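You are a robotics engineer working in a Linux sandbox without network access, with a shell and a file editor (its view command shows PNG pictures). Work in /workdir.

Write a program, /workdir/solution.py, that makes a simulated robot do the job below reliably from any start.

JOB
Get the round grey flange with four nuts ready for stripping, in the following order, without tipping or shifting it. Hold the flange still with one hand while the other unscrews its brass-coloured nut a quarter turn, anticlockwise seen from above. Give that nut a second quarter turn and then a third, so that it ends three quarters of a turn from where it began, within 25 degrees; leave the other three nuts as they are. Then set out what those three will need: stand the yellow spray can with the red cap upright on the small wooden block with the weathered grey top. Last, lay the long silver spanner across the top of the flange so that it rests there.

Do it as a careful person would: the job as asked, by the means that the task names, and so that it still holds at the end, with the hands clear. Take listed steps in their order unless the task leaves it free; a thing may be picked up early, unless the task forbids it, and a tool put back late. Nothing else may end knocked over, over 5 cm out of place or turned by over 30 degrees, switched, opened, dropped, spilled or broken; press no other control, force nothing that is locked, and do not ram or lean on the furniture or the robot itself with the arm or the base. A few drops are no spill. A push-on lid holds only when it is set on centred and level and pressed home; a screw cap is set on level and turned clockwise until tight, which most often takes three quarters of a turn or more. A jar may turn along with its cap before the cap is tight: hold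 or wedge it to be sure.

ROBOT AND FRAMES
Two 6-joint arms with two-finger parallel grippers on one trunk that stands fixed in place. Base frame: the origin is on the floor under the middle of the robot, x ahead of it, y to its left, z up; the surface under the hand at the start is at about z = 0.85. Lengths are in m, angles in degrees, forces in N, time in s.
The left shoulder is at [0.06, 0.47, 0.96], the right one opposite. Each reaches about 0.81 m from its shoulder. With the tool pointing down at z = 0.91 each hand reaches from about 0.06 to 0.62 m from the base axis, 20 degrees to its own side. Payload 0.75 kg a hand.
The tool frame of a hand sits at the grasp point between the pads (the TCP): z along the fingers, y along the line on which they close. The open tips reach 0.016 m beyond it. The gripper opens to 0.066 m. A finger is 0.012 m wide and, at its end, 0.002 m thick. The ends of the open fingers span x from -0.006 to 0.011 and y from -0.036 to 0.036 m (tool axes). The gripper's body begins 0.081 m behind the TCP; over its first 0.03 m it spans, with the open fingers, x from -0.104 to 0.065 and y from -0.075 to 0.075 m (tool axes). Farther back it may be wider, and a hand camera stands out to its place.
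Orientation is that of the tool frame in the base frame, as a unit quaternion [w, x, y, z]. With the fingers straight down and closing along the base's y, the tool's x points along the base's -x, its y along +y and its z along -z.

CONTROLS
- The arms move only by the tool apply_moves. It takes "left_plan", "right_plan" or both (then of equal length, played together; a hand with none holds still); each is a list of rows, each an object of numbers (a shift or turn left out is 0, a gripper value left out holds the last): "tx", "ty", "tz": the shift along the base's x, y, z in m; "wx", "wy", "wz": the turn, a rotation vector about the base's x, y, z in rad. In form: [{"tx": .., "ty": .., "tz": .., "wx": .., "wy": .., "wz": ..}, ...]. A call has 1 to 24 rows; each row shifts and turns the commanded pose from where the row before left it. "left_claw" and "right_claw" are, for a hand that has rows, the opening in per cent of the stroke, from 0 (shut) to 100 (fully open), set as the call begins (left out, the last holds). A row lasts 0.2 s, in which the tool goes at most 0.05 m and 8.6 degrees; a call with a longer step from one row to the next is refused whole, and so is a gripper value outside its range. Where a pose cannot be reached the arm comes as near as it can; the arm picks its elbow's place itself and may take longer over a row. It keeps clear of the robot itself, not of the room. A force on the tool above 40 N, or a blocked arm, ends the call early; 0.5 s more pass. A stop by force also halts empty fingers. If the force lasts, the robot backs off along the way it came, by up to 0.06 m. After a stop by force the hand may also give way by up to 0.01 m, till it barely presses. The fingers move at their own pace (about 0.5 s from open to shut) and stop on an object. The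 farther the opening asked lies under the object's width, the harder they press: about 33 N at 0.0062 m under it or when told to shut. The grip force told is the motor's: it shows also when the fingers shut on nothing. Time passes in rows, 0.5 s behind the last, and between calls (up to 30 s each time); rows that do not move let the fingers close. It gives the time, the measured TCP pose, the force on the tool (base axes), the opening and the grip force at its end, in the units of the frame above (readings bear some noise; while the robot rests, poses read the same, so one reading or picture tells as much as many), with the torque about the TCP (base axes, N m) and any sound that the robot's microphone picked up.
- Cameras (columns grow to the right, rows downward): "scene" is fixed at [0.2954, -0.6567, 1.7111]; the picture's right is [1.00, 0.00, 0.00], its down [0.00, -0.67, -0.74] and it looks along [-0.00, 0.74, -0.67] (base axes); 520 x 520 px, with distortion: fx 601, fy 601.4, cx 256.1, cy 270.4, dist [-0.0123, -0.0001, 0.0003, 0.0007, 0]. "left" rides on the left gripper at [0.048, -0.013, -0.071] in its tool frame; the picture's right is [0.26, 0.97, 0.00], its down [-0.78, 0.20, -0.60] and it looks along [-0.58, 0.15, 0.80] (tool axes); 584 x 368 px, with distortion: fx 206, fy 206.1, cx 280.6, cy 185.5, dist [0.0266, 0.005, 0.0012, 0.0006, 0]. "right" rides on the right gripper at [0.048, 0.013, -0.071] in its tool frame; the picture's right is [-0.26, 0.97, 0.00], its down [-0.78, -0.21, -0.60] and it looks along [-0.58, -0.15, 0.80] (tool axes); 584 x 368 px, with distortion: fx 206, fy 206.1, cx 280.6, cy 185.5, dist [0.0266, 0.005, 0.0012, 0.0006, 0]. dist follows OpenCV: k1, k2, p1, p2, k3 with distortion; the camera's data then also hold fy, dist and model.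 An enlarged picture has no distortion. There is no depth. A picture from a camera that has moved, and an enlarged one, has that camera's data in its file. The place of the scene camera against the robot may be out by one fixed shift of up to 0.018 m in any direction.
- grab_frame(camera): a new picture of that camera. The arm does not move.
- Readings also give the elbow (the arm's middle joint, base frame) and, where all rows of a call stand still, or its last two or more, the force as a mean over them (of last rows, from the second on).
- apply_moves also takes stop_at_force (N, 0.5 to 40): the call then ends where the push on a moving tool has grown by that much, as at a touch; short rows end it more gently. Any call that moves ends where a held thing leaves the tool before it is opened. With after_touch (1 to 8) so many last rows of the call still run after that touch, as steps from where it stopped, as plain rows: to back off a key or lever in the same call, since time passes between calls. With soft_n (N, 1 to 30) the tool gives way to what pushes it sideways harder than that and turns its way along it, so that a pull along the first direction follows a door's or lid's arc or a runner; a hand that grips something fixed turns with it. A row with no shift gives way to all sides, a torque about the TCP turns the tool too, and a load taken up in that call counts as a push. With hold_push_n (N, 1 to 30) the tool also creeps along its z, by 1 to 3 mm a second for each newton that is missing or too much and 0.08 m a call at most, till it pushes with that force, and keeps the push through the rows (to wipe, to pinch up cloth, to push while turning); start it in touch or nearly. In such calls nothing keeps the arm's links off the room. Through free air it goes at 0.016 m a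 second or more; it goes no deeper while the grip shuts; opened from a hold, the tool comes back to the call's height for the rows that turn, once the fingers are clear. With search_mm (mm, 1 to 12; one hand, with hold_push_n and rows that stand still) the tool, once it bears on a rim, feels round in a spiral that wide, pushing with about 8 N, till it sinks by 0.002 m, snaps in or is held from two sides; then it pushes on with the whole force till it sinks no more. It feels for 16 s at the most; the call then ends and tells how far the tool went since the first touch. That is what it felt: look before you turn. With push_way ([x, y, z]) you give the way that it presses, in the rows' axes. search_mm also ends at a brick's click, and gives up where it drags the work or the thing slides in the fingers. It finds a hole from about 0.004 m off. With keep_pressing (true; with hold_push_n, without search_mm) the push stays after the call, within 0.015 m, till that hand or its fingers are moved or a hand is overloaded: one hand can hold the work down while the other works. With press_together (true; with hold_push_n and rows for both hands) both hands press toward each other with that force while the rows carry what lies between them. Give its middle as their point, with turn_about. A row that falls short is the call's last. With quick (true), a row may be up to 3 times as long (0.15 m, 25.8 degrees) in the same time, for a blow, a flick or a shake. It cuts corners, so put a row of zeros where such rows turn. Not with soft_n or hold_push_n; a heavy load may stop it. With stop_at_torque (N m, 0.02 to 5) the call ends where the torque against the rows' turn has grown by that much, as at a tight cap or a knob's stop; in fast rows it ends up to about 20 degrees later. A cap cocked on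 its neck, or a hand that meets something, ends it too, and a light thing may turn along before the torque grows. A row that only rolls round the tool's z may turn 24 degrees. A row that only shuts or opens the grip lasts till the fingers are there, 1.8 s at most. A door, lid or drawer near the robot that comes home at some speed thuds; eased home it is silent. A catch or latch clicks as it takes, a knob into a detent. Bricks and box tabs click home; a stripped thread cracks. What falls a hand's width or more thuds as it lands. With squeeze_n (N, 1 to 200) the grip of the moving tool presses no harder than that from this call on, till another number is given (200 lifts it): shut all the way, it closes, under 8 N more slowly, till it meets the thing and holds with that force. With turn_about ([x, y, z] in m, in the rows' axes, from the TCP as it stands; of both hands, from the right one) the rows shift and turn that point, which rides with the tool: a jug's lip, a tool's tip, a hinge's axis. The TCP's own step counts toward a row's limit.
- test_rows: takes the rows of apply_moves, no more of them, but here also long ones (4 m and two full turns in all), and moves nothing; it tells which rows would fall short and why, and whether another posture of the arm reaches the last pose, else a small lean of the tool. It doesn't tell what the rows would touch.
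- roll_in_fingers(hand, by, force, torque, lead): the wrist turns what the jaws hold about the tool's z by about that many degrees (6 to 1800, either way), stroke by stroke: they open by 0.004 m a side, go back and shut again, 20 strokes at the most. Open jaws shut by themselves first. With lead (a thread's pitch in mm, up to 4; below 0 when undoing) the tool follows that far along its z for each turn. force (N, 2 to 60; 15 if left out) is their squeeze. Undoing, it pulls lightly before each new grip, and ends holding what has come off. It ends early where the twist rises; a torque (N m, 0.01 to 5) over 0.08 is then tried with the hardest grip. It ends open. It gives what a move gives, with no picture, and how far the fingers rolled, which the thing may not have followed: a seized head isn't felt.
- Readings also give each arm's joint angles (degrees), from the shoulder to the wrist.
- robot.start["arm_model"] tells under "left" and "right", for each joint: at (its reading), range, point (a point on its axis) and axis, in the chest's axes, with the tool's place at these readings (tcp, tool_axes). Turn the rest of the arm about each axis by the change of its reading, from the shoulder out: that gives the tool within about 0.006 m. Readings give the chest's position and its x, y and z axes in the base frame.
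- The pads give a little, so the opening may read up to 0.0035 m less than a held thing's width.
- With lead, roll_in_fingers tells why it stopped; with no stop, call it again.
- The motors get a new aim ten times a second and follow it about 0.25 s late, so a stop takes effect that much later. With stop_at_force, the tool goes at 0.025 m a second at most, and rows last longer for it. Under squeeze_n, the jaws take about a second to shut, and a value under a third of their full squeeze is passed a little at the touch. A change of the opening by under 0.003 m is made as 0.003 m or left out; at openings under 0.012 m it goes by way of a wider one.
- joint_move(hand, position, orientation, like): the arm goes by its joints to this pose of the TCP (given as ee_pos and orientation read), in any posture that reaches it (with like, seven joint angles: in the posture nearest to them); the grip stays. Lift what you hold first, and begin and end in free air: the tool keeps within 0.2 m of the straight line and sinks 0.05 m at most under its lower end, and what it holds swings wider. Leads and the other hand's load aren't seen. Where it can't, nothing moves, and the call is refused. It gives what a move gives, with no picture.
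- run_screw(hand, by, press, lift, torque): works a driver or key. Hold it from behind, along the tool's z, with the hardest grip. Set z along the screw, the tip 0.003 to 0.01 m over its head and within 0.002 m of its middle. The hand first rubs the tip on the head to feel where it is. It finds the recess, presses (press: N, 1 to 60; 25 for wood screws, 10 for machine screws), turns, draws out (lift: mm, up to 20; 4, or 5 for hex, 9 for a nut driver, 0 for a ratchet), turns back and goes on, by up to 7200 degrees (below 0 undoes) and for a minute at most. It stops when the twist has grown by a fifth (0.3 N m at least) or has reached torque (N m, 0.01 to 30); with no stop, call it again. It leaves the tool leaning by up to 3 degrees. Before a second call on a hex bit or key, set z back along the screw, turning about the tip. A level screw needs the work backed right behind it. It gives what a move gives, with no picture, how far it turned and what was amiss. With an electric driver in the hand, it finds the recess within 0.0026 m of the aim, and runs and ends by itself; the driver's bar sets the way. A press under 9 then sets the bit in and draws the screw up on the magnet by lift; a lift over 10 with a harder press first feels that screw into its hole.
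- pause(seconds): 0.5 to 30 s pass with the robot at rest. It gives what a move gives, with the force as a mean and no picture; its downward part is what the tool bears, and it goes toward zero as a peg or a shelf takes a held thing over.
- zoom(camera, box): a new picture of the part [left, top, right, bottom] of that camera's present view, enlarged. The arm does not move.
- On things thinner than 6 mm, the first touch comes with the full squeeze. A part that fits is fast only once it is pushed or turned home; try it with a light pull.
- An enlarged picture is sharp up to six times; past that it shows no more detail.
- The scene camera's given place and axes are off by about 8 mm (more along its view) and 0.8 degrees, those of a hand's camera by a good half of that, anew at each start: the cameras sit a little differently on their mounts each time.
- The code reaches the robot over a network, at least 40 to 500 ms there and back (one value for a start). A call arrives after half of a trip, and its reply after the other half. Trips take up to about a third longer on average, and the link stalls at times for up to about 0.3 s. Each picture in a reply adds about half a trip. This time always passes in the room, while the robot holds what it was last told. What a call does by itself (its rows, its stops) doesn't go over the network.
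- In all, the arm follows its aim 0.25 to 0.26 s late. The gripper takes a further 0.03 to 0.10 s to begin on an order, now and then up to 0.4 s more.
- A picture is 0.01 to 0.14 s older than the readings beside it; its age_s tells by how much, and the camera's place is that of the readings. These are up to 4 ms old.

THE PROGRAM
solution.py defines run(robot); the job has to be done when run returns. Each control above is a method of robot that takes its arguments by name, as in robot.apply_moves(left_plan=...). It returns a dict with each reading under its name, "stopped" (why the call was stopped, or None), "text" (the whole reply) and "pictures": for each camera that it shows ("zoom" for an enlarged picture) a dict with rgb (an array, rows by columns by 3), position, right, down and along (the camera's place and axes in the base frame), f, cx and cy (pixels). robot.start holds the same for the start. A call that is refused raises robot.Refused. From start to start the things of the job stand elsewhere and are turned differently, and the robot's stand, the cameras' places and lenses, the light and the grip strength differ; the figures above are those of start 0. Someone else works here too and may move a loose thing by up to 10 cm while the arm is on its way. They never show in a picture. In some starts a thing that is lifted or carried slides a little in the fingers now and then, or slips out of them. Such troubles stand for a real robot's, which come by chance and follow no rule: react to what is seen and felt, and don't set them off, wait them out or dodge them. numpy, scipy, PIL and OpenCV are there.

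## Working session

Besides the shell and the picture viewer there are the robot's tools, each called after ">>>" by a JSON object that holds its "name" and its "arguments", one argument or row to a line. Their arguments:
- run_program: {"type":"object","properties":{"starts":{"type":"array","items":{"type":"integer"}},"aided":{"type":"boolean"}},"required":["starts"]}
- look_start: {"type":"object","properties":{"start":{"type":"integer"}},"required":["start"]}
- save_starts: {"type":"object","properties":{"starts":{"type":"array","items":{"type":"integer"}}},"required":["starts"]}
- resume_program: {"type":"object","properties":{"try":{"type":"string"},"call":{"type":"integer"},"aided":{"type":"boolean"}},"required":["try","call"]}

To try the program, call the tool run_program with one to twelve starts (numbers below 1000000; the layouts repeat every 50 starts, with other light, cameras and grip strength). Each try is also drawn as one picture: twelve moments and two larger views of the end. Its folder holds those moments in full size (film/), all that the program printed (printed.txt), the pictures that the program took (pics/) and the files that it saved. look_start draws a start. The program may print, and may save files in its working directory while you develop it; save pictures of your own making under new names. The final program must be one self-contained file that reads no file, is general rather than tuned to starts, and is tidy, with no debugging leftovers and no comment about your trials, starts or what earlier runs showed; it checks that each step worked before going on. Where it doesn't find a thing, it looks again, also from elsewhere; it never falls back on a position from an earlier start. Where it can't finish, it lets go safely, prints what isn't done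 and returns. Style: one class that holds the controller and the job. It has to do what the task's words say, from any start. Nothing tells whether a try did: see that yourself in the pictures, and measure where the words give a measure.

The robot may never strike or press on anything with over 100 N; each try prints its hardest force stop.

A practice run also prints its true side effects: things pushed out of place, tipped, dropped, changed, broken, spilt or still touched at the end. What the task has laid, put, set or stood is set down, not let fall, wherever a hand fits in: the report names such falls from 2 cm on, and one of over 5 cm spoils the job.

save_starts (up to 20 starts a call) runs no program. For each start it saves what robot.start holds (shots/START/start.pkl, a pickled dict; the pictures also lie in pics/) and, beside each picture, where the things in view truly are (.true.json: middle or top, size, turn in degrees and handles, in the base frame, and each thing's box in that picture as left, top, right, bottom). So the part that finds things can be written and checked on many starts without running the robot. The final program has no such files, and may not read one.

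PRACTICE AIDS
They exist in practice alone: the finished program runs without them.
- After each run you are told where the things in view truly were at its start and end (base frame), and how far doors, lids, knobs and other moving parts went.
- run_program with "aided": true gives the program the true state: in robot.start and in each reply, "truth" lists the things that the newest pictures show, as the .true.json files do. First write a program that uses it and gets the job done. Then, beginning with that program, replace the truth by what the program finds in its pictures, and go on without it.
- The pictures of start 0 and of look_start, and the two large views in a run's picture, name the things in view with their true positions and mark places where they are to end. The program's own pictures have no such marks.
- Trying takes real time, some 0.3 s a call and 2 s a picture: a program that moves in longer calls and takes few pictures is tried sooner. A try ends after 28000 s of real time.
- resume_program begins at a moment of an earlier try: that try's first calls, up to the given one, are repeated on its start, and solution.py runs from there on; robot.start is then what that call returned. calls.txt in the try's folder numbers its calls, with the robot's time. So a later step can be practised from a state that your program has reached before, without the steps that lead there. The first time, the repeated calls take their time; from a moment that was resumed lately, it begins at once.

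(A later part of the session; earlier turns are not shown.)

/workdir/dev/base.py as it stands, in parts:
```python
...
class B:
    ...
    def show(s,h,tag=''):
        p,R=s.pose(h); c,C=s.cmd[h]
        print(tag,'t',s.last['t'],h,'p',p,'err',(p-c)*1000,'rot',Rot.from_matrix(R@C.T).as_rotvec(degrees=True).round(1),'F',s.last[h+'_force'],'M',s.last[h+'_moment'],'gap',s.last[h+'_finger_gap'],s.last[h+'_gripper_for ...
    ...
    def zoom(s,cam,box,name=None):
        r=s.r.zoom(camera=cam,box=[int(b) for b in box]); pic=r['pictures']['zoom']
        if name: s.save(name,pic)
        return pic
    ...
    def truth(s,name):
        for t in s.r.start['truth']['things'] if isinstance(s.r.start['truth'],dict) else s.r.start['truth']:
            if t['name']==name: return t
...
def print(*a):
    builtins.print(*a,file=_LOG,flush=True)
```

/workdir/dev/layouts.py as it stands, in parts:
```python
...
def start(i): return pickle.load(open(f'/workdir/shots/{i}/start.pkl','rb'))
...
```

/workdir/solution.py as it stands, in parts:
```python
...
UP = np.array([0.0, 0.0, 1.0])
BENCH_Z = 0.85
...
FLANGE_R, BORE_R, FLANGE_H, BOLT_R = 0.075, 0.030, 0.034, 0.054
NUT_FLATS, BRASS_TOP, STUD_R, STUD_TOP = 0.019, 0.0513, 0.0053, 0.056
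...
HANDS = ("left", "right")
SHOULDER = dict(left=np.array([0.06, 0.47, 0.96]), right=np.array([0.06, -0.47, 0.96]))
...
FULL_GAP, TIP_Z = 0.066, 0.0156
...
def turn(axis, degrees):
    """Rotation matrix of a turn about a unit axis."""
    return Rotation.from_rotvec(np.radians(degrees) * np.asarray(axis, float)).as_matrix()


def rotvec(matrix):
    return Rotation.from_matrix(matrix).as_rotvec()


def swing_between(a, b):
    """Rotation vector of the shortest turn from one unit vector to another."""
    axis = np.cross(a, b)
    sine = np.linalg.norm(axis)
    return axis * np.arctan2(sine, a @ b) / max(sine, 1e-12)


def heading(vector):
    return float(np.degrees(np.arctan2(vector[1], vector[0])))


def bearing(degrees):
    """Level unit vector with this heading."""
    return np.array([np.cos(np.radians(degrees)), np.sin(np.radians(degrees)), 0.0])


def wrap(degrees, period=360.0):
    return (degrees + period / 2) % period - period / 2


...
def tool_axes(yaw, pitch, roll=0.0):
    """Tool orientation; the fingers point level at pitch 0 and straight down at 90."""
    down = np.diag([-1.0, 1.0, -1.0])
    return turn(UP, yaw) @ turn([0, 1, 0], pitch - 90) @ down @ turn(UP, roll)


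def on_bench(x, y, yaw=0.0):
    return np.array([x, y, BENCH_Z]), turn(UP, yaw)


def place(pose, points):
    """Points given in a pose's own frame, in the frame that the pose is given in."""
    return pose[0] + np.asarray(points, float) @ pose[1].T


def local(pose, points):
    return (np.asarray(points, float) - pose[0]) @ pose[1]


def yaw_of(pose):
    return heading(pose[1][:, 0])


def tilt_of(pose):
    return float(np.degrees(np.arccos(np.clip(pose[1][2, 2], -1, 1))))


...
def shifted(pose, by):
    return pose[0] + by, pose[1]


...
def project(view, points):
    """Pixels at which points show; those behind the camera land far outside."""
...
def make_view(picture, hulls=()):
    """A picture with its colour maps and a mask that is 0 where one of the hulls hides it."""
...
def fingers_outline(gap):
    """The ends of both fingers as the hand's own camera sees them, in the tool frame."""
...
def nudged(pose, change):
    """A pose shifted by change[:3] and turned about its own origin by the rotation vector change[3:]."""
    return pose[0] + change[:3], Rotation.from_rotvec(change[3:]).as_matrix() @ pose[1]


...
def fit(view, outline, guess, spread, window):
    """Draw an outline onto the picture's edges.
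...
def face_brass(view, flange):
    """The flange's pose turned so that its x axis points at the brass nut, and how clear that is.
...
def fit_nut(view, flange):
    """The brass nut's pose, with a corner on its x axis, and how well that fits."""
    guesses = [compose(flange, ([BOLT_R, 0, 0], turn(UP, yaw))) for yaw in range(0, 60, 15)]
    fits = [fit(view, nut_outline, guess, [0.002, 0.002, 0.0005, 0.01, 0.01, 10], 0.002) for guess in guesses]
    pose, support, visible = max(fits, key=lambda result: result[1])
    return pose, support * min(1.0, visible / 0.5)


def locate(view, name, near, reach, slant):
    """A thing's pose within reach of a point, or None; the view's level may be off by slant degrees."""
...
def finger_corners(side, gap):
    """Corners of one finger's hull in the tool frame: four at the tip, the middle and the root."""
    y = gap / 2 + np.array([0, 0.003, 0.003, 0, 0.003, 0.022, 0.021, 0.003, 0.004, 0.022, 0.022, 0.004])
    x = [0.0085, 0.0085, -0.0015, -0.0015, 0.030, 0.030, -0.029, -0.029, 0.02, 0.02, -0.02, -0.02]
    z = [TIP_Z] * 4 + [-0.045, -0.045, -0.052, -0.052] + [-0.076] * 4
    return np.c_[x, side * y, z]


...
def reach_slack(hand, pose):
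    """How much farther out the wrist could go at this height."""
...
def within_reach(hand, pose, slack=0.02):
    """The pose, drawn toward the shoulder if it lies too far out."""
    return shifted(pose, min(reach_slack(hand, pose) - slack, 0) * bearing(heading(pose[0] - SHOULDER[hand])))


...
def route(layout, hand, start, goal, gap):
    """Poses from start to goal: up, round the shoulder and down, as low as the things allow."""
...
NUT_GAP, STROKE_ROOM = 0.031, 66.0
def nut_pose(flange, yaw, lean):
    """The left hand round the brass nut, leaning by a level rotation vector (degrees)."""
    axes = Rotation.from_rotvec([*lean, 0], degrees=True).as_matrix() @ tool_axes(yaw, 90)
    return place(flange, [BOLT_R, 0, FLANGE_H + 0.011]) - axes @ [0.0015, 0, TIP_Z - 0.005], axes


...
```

```bash
cd /workdir && cat > src/f_job.py <<'E'


# ------------------------------------------------------ the controller and job

class FlangeJob:
    """Drives the robot through the job. A step that cannot be done raises RuntimeError."""

    def __init__(self, robot):
        self.robot, self.state = robot, robot.start
        self.aim = {hand: self.reading(hand) for hand in HANDS}
        self.goal = dict(self.aim)
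        self.gap = {hand: FULL_GAP for hand in HANDS}
        self.skew = {hand: np.eye(3) for hand in HANDS}
        self.rise = {hand: 0.0 for hand in HANDS}
        self.camera_error = {camera: np.zeros(3) for camera in (*HANDS, "scene")}
        self.layout = {}

    # Readings and their corrections

    def reading(self, hand):
        axes = Rotation.from_quat(np.roll(self.state[hand + "_orientation"], -1)).as_matrix()
        return np.array(self.state[hand + "_ee_pos"]), axes

    def skew_at(self, hand, position):
        """The turn from the hand's read axes to its true ones; it goes round with the arm."""
        frame = turn(UP, heading(position - SHOULDER[hand]))
        return frame @ self.skew[hand] @ frame.T

    def corrected(self, hand, pose):
        return pose[0] + self.rise[hand] * UP, self.skew_at(hand, pose[0]) @ pose[1]

    def as_read(self, hand, pose):
        return pose[0] - self.rise[hand] * UP, self.skew_at(hand, pose[0]).T @ pose[1]

    def pose(self, hand):
        return self.corrected(hand, self.reading(hand))

    def opening(self, hand):
        return self.state[hand + "_finger_gap"]

    def force(self, hand):
        return np.array(self.state[hand + "_force"])

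    # Moving

    def send(self, hand, aims, **options):
        """Run through commanded poses, one a row. Returns why the robot stopped, or None."""
        for first in range(0, len(aims), 24):
            rows = []
            for position, axes in aims[first:first + 24]:
                step = np.r_[position - self.aim[hand][0], rotvec(axes @ self.aim[hand][1].T)]
                rows.append(dict(zip(("tx", "ty", "tz", "wx", "wy", "wz"), step.tolist())))
                self.aim[hand] = position, axes
            self.state = self.robot.apply_moves(**{hand + "_plan": rows}, **options)
            if self.state["stopped"]:
                self.aim[hand] = self.goal[hand] = self.reading(hand)
                return self.state["stopped"]
        return None

    def follow(self, hand, poses, step=0.03, rest=1, **options):
        """Move through poses in rows of at most this length, shorter near full stretch."""
        aims, last = [], self.aim[hand]
        bias = self.aim[hand][0] - self.goal[hand][0]
        for pose in poses:
            self.goal[hand] = self.as_read(hand, pose)
            target = shifted(self.goal[hand], bias)
            shift, spin = target[0] - last[0], rotvec(target[1] @ last[1].T)
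            length = min(step, max(0.008, 0.4 * reach_slack(hand, target)))
            count = int(np.ceil(max(np.linalg.norm(shift) / length, np.degrees(np.linalg.norm(spin)) / 6.5) - 0.01))
            aims += [nudged(last, np.r_[shift, spin] * k / count) for k in range(1, count + 1)]
            last = target
        return self.send(hand, (aims + [last] * rest) or [last], **options)

    def move(self, hand, pose, step=0.02, **options):
        return self.follow(hand, [pose], step, **options)

    def travel(self, hand, pose):
        """Go to a pose over the things that are in the way."""
        for step in (0.035, 0.012):
            self.goal[hand] = self.aim[hand]
            if not self.follow(hand, route(self.layout, hand, self.pose(hand), pose, self.gap[hand]), step):
                return
        raise RuntimeError(f"the {hand} arm was stopped on its way")

    def settle(self, hand, pose, tolerance=0.001, tries=4):
        """Go to a pose nearby and take up what the soft joints leave. Returns the distance left."""
        self.move(hand, pose)
        for _ in range(tries):
            error = pose[0] - self.pose(hand)[0]
            if np.linalg.norm(error) < tolerance:
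                break
            self.send(hand, [shifted(self.aim[hand], np.clip(0.8 * error, -0.01, 0.01))])
        return float(np.linalg.norm(pose[0] - self.pose(hand)[0]))

    def grip(self, hand, gap, **options):
        self.gap[hand] = gap
        self.send(hand, [self.aim[hand]], **{hand + "_claw": 100 * gap / FULL_GAP}, **options)

    # Looking

    def view(self, camera, box=None):
        """A new picture, whole or enlarged, with the camera's place corrected."""
        if box is None:
            picture = self.robot.grab_frame(camera=camera)["pictures"][camera]
        else:
            picture = self.robot.zoom(camera=camera, box=box)["pictures"]["zoom"]
        return self.view_of(camera, picture)

    def view_of(self, camera, picture):
        if camera == "scene":
            return make_view(dict(picture, position=picture["position"] + self.camera_error[camera]))
        (tcp, axes), pose = self.reading(camera), self.pose(camera)
        skew = self.skew_at(camera, tcp)
        position = pose[0] + skew @ (picture["position"] - tcp + axes @ self.camera_error[camera])
        picture = dict(picture, position=position, **{a: skew @ picture[a] for a in ("right", "down", "along")})
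        return make_view(picture, [place(pose, finger_corners(side, self.opening(camera))) for side in (1, -1)])

    def close_up(self, camera, view, point, radius):
        """An enlarged picture round a point of a whole view, or None if the point is out of it."""
        height, width = view["rgb"].shape[:2]
        u, v = project(view, point)
        if not (0 < u < width and 0 < v < height):
            return None
        half = min(radius * view["f"] / ((point - view["position"]) @ view["along"]), height / 2)
        u, v = np.clip(u, half, width - half), np.clip(v, half, height - half)
        return self.view(camera, [int(u - half), int(v - half), int(u + half), int(v + half)])

    def calibrate(self, hand, view):
        """Find the camera's true place on the hand from where the open fingers show."""
        pose, gap = self.pose(hand), self.opening(hand)
        bare = dict(view, clear=np.ones_like(view["clear"]))
        fits = [fit(bare, lambda eye: fingers_outline(gap), shifted(pose, pose[1] @ [x, y, 0]), [0.006] * 3 + [0.02] * 3, 0.005)
                for x, y in product((-0.004, 0.004), repeat=2)]
        seen, support, _ = max(fits, key=lambda result: result[1])
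        if support > 0.7:
            self.camera_error[hand] = self.camera_error[hand] - local(pose, seen[0])
        return support > 0.7

    def level(self, hand, seen):
        """Correct the hand's tilt and height so that a thing it saw stands on the bench."""
        tcp = self.pose(hand)[0]
        fix = Rotation.from_rotvec(swing_between(seen[1][:, 2], UP)).as_matrix()
        frame = turn(UP, heading(tcp - SHOULDER[hand]))
        origin = tcp + fix @ (seen[0] - tcp)
        self.skew[hand] = frame.T @ fix @ frame @ self.skew[hand]
        self.rise[hand] += BENCH_Z - origin[2]
        return on_bench(origin[0], origin[1], heading(fix @ seen[1][:, 0]))

    def sight_flange(self, hand):
        """Look at the flange from a hand, near where it was last seen."""
        view = self.view(hand)
        seen = locate(view, "flange", self.layout["flange"][0], 0.13, 4)
        if seen is None:
            return None
        seen, clearness = face_brass(view, seen)
        if clearness < 0.4:
            return None
        self.layout["flange"] = self.level(hand, seen)
        return self.layout["flange"]

    def survey(self):
        """Find the things in the scene camera's picture."""
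        picture = self.robot.grab_frame(camera="scene")["pictures"]["scene"]
        view = self.view_of("scene", picture)
        flange = locate(view, "flange", (0.45, 0.1), 0.45, 0.8)
        near = self.close_up("scene", view, place(flange, [0, 0, 0.02]), 0.11)
        flange = face_brass(near, fit(near, flange_outline, flange, [0.03, 0.03, 0.03, 0.8, 0.8, 0.01], 0.003)[0])[0]
        self.camera_error["scene"][2] += BENCH_Z - flange[0][2]
        self.layout["flange"] = on_bench(*flange[0][:2], yaw_of(flange))
        view = self.view_of("scene", picture)
        for name in ("can", "block", "spanner", "beam"):
            seen = locate(view, name, (0.45, 0.0), 0.62, 0.8)
            if seen is not None:
                self.layout[name] = on_bench(*seen[0][:2], yaw_of(seen))
E
cat > dev/hooks.py <<'E'


# ---- development hooks
import builtins as _b, pickle as _pk, time as _time
np.set_printoptions(precision=4, suppress=True, linewidth=200)
_LOG = open('log.txt', 'w')
def log(*a): _b.print(*a, file=_LOG, flush=True)
class Proxy:
    def __init__(s, robot): s._r = robot; s.start = robot.start; s.Refused = robot.Refused; s.n = 0; s.job = None; s.truth = {}; s.note(robot.start)
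    def note(s, r):
        for t in r.get('truth') or []: s.truth[t['name']] = t
    def __getattr__(s, name):
        def call(**kw):
            r = getattr(s._r, name)(**kw); s.n += 1; s.note(r)
            if 'left_ee_pos' in r and s.job:
                hands = [h for h in HANDS if h + '_plan' in kw] or HANDS
                for h in hands:
                    p = np.array(r[h + '_ee_pos']); R = Rotation.from_quat(np.roll(r[h + '_orientation'], -1)).as_matrix(); a = s.job.aim[h]; g = s.job.goal[h]
                    o = 'left' if h == 'right' else 'right'
                    log(f"#{s.n} t{r['t']:.1f} {h[0].upper()} n{len(kw.get(h + '_plan', []))}", {k: (round(v, 1) if isinstance(v, float) else v) for k, v in kw.items() if not k.endswith('_plan')} or '', p, 'p-aim', ((p - a[0]) * 1000).round(1), 'p-goal', ((p - g[0]) * 1000).round(1), 'rot', np.degrees(rotvec(R @ g[1].T)).round(1),
                        'F', r[h + '_force'], 'M', r[h + '_moment'], 'gap', round(r[h + '_finger_gap'] * 1000, 1), r[h + '_gripper_force'], 'oFz', r[o + '_force'][2], 'oz', r[o + '_ee_pos'][2], r['stopped'] or '')
                extra = [l for l in r['text'].split('\n') if not l.startswith(('left_', 'right_', 't:', 'chest'))]
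                if extra: log('   ', ' | '.join(extra)[:400])
            elif name == 'test_rows': log('test', r['text'][:300])
            return r
        return call
_view_of = FlangeJob.view_of
def view_of(self, camera, picture):
    v = _view_of(self, camera, picture); n = self.robot.n
    _pk.dump(dict({k: x for k, x in v.items() if k not in ('maps', 'clear')}, clear=v['clear'].astype(np.uint8), layout=dict(self.layout), tool=self.pose(camera) if camera != 'scene' else None, gap=self.opening(camera) if camera != 'scene' else None), open(f'v{n:03d}_{camera}.pkl', 'wb'))
    return v
FlangeJob.view_of = view_of
def fmt(x):
    if isinstance(x, tuple) and len(x) == 2 and np.shape(x[1]) == (3, 3): return f'({x[0]} yaw {yaw_of(x):.1f} tilt {tilt_of(x):.1f})'
    if isinstance(x, dict): return '{..}' if 'rgb' in x else '{' + ', '.join(f'{k}: {fmt(v)}' for k, v in x.items()) + '}'
    if isinstance(x, (tuple, list)): return '(' + ', '.join(fmt(y) for y in x[:6]) + ')'
    if isinstance(x, (float, np.floating)): return f'{x:.4g}'
    return str(x)
def trace(owner, name):
    f = owner[name] if isinstance(owner, dict) else getattr(owner, name)
    def g(*a, **k):
        r = f(*a, **k)
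        log('  >', name, fmt([x for x in a if isinstance(x, (str, int, float))]), '->', fmt(r)); return r
    owner.__setitem__(name, g) if isinstance(owner, dict) else setattr(owner, name, g)
for _n in ('locate', 'face_brass', 'fit_nut', 'plan_hold'): trace(globals(), _n)
for _n in dir(FlangeJob):
    if _n.startswith(('sight', 'calibrate', 'settle', 'check')): trace(FlangeJob, _n)
def dev_job(robot):
    p = Proxy(robot); job = FlangeJob(p); p.job = job; return job
E
cat > dev/mk.py <<'E'
import sys,glob
src=''.join(open(f).read() for f in sorted(glob.glob('/workdir/src/*.py')))
if sys.argv[1]!='final': src+=open('/workdir/dev/hooks.py').read()+open('/workdir/dev/'+sys.argv[1]).read()
compile(src,'solution.py','exec'); open('/workdir/solution.py','w').write(src)
E
cat > dev/e5.py <<'E'
def run(robot):
    s = dev_job(robot)
    for h in HANDS:
        s.calibrate(h, s.view_of(h, robot.start['pictures'][h])); log(h, s.camera_error[h] * 1000)
    for h in HANDS: s.move(h, shifted(s.pose(h), .06 * UP), .03)
    s.survey(); log(fmt(s.layout))
    h = 'left'; f = s.layout['flange']; az = heading(f[0] - SHOULDER[h])
    s.travel(h, within_reach(h, (f[0] + .17 * UP - .07 * bearing(az), tool_axes(az, 78))))
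    f = s.sight_flange(h); log('skew', np.degrees(rotvec(s.skew[h])), s.rise[h])
    def nut_look():
        v = s.view(h); seen = locate(v, 'flange', s.layout['flange'][0], .03, 2); seen = face_brass(v, seen)[0]
        z = s.close_up(h, v, place(seen, [BOLT_R, 0, BRASS_TOP]), .03); nut, sup = fit_nut(z, seen)
        log('nut in tool', local(s.pose(h), place(nut, [0, 0, BRASS_TOP])) * 1000, 'hex', wrap(yaw_of(nut) - heading(nut[0] - seen[0]), 60), 'truth', s.robot.truth.get('brass flange nut', {}).get('now'), s.robot.truth.get('bolted pipe flange', {}).get('centre'))
        fl = s.level(h, (seen[0], turn(seen[1][:, 2], wrap(heading(nut[0] - seen[0]) - yaw_of(seen))) @ seen[1])); s.layout['flange'] = fl
        return fl, wrap(yaw_of(nut) - heading(nut[0] - seen[0]), 60) + yaw_of(fl)
    def lean_of(L): return np.cross(UP, bearing(az + 180))[:2] * L
    s.grip(h, NUT_GAP)
    yaw = az
    for L, off in ((3, 0), (15, 0), (15, 60), (25, 0), (25, 60)):
        log('======== lean', L, 'yaw off', off)
        lean = lean_of(L); f = s.layout['flange']
        s.move(h, shifted(nut_pose(f, az + off - 30, lean), .035 * UP))
        f, corner = nut_look()
        yaw = az + off - 30 + wrap(corner - (az + off - 30), 60)
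        s.settle(h, shifted(nut_pose(f, yaw, lean), .02 * UP))
        f, corner = nut_look()
        s.settle(h, nut_pose(f, yaw, lean))
        nut_look()
        s.grip(h, 0.0)
        nut_look()
        for k in (1, 2):
            s.move(h, nut_pose(f, yaw + 25 * k, lean))
        nut_look()
        s.grip(h, NUT_GAP)
        s.move(h, shifted(nut_pose(f, yaw + 50, lean), .035 * UP))
    nut_look()
    s.move(h, within_reach(h, shifted(s.pose(h), .1 * UP)))
E
python3 dev/mk.py e5.py
```

```text
(no output)
```

>>> {"name": "run_program", "arguments": {
  "starts": [8,2],
  "aided": true
}}

```text
start 8: the program crashed; ended at 119 s after 98 calls; force stops 0; side effects: flange is still touched; picture: runs/007_start8/film.png
truly, at the start (base frame, m): bolted pipe flange middle [0.499, 0.189, 0.867], turned -119.0 degrees; brass flange nut middle [0.551, 0.204, 0.896], turned to 1080.0 degrees (shut 0.0, open 1440.0); rust remover middle [0.341, -0.235, 0.967], turned -145.0 degrees; weathered block middle [0.353, -0.047, 0.87], turned -166.0 degrees; bench spanner middle [0.348, 0.452, 0.853], turned -106.0 degrees; black flange nut middle [0.447, 0.174, 0.891], turned to -0.0 degrees (shut 0.0, open 1440.0); impact wrench socket middle [0.568, -0.572, 1.087], turned to 0.0 degrees (shut 0.0, open 360.0); nut collar middle [0.447, 0.174, 0.885], slid to -0.0 (shut -0.001, open 0.009); zinc flange nut middle [0.484, 0.241, 0.891], turned to -0.0 degrees (shut 0.0, open 1440.0); rusty flange nut middle [0.514, 0.137, 0.891], turned to -0.0 degrees (shut 0.0, open 1440.0); nut collar middle [0.514, 0.137, 0.885], slid to -0.0 (shut -0.001, open 0.009); trigger middle [0.641, -0.466, 1.029], slid to -0.0 (shut 0.0, open 0.008); first brass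 screw middle [0.54, -0.3, 0.931], slid to 0.0 (shut 0.0, open 0.029); impact driver chuck middle [0.606, -0.682, 1.087], turned to 0.0 degrees (shut 0.0, open 360.0); trigger middle [0.641, -0.574, 1.029], slid to -0.0 (shut 0.0, open 0.008); outer nail middle [0.54, 0.02, 0.93], slid to 0.0 (shut 0.0, open 0.03)
truly, at the end (base frame, m): bolted pipe flange middle [0.499, 0.189, 0.867], turned -119.0 degrees; brass flange nut middle [0.551, 0.204, 0.897], turned to 1227.8 degrees (shut 0.0, open 1440.0); rust remover middle [0.341, -0.235, 0.967], turned -145.0 degrees; weathered block middle [0.353, -0.047, 0.87], turned -166.0 degrees; bench spanner middle [0.348, 0.452, 0.853], turned -106.0 degrees; nut collar middle [0.551, 0.204, 0.891], slid to 0.006 (shut -0.001, open 0.009); rusty flange nut middle [0.514, 0.137, 0.891], turned to -0.0 degrees (shut 0.0, open 1440.0); outer nail middle [0.54, 0.02, 0.93], slid to 0.0 (shut 0.0, open 0.03); spare purple battery pack middle [0.74, 0.18, 0.882], turned 100.0 degrees; charge check button middle [0.731, 0.117, 0.87], slid to -0.0 (shut 0.0, open 0.003); bracket with rivet middle [0.53, 0.44, 0.885], turned 90.0 degrees; inner nail middle [0.54, -0.05, 0.93], slid to 0.0 (shut 0.0, open 0.03); counting scale unit dial middle [0.834, 0.26, 0.878], turned to 0.0 degrees (shut 0.0, open 120.0); counting scale tare button middle [0.841, 0.312, 0.883], slid to -0.0 (shut 0.0, open 0.003); impact wrench socket middle [0.568, -0.572, 1.087], turned to 0.0 degrees (shut 0.0, open 360.0); pine trial beam middle [0.54, -0.14, 0.885], turned 90.0 degrees
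truly, parts that move: brass flange nut turns from 0 (shut) to 1440 (open) degrees: 1080 at the start, 1080 to 1227.8 on the way, 1227.8 at the end; black flange nut turns from 0 (shut) to 1440 (open) degrees: -0 at the start, -0 to -0 on the way, -0 at the end; impact wrench socket turns from 0 (shut) to 360 (open) degrees: 0 at the start, 0 to 0 on the way, 0 at the end; nut collar slides from -1 (shut) to 9 (open) mm: -0 at the start, -0 to 6 on the way, 6 at the end; zinc flange nut turns from 0 (shut) to 1440 (open) degrees: -0 at the start, -0 to -0 on the way, -0 at the end; rusty flange nut turns from 0 (shut) to 1440 (open) degrees: -0 at the start, -0 to -0 on the way, -0 at the end; trigger slides from 0 (shut) to 8 (open) mm: -0 at the start, -0 to -0 on the way, -0 at the end; first brass screw slides from 0 (shut) to 29 (open) mm: 0 at the start, 0 to 0 on the way, 0 at the end
Traceback (most recent call last):
  File "solution.py", line 902, in run
    nut_look()
    ~~~~~~~~^^
  File "solution.py", line 885, in nut_look
    v = s.view(h); seen = locate(v, 'flange', s.layout['flange'][0], .03, 2); seen = face_brass(v, seen)[0]
                                                                                     ~~~~~~~~~~^^^^^^^^^
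  File "solution.py", line 867, in g
    r = f(*a, **k)
  File "solution.py", line 422, in face_brass
    pixels = project(view, place(flange, [BOLT_R * bearing(yaw) + np.array(ring) for yaw in yaws]))
                           ~~~~~^^^^^^^^^^^^^^^^^^^^^^^^^^^^^^^^^^^^^^^^^^^^^^^^^^^^^^^^^^^^^^^^^^
  File "solution.py", line 89, in place
    return pose[0] + np.asarray(points, float) @ pose[1].T
           ~~~~^^^
TypeError: 'NoneType' object is not subscriptable

start 2: the program crashed; ended at 101 s after 97 calls; force stops 0; side effects: flange is still touched; picture: runs/007_start2/film.png
truly, at the start (base frame, m): bolted pipe flange middle [0.49, 0.148, 0.867], turned -120.0 degrees; brass flange nut middle [0.542, 0.162, 0.896], turned to 1080.0 degrees (shut 0.0, open 1440.0); rust remover middle [0.335, -0.303, 0.967], turned -4.0 degrees; weathered block middle [0.262, -0.039, 0.87], turned -119.0 degrees; bench spanner middle [0.304, 0.401, 0.853], turned 50.0 degrees; black flange nut middle [0.438, 0.134, 0.891], turned to -0.0 degrees (shut 0.0, open 1440.0); nut collar middle [0.438, 0.134, 0.885], slid to -0.0 (shut -0.001, open 0.009); zinc flange nut middle [0.476, 0.2, 0.891], turned to -0.0 degrees (shut 0.0, open 1440.0); nut collar middle [0.476, 0.2, 0.885], slid to -0.0 (shut -0.001, open 0.009); outer nail middle [0.54, -0.03, 0.93], slid to 0.0 (shut 0.0, open 0.03); inner nail middle [0.54, -0.1, 0.93], slid to 0.0 (shut 0.0, open 0.03); rusty flange nut middle [0.504, 0.096, 0.891], turned to -0.0 degrees (shut 0.0, open 1440.0); nut collar middle [0.504, 0.096, 0.885], slid to -0.0 (shut -0.001, open 0.009); nut collar middle [0.542, 0.162, 0.89], slid to 0.0053 (shut -0.001, open 0.009); black screw middle [0.54,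 -0.19, 0.902], slid to 0.029 (shut 0.0, open 0.029); pine trial beam middle [0.54, -0.19, 0.885], turned 90.0 degrees
truly, at the end (base frame, m): bolted pipe flange middle [0.49, 0.148, 0.867], turned -120.0 degrees; brass flange nut middle [0.542, 0.162, 0.897], turned to 1230.2 degrees (shut 0.0, open 1440.0); rust remover middle [0.335, -0.303, 0.967], turned -4.0 degrees; weathered block middle [0.262, -0.039, 0.87], turned -119.0 degrees; bench spanner middle [0.304, 0.401, 0.853], turned 50.0 degrees; nut collar middle [0.542, 0.162, 0.891], slid to 0.006 (shut -0.001, open 0.009); rusty flange nut middle [0.504, 0.096, 0.891], turned to -0.0 degrees (shut 0.0, open 1440.0); zinc flange nut middle [0.476, 0.2, 0.891], turned to -0.0 degrees (shut 0.0, open 1440.0); nut collar middle [0.476, 0.2, 0.885], slid to -0.0 (shut -0.001, open 0.009); outer nail middle [0.54, -0.03, 0.93], slid to 0.0 (shut 0.0, open 0.03); spare purple battery pack middle [0.74, 0.13, 0.882], turned 100.0 degrees; bracket with rivet middle [0.53, 0.39, 0.885], turned 90.0 degrees; inner nail middle [0.54, -0.1, 0.93], slid to 0.0 (shut 0.0, open 0.03); counting scale unit dial middle [0.834, 0.21, 0.878], turned to 0.0 degrees (shut 0.0, open 120.0); counting scale tare button middle [0.841, 0.262, 0.883], slid to -0.0 (shut 0.0, open 0.003); black screw middle [0.54, -0.19, 0.902], slid to 0.029 (shut 0.0, open 0.029)
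truly, parts that move: brass flange nut turns from 0 (shut) to 1440 (open) degrees: 1080 at the start, 1080 to 1230.2 on the way, 1230.2 at the end; black flange nut turns from 0 (shut) to 1440 (open) degrees: -0 at the start, -0 to -0 on the way, -0 at the end; nut collar slides from -1 (shut) to 9 (open) mm: -0 at the start, -0 to 6 on the way, -0 at the end; zinc flange nut turns from 0 (shut) to 1440 (open) degrees: -0 at the start, -0 to -0 on the way, -0 at the end; outer nail slides from 0 (shut) to 30 (open) mm: 0 at the start, 0 to 0 on the way, 0 at the end; inner nail slides from 0 (shut) to 30 (open) mm: 0 at the start, 0 to 0 on the way, 0 at the end; rusty flange nut turns from 0 (shut) to 1440 (open) degrees: -0 at the start, -0 to -0 on the way, -0 at the end; black screw slides from 0 (shut) to 29 (open) mm: 29 at the start, 29 to 29 on the way, 29 at the end
Traceback (most recent call last):
  File "solution.py", line 902, in run
    nut_look()
    ~~~~~~~~^^
  File "solution.py", line 885, in nut_look
    v = s.view(h); seen = locate(v, 'flange', s.layout['flange'][0], .03, 2); seen = face_brass(v, seen)[0]
                                                                                     ~~~~~~~~~~^^^^^^^^^
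  File "solution.py", line 867, in g
    r = f(*a, **k)
  File "solution.py", line 422, in face_brass
    pixels = project(view, place(flange, [BOLT_R * bearing(yaw) + np.array(ring) for yaw in yaws]))
                           ~~~~~^^^^^^^^^^^^^^^^^^^^^^^^^^^^^^^^^^^^^^^^^^^^^^^^^^^^^^^^^^^^^^^^^^
  File "solution.py", line 89, in place
    return pose[0] + np.asarray(points, float) @ pose[1].T
           ~~~~^^^
TypeError: 'NoneType' object is not subscriptable
```

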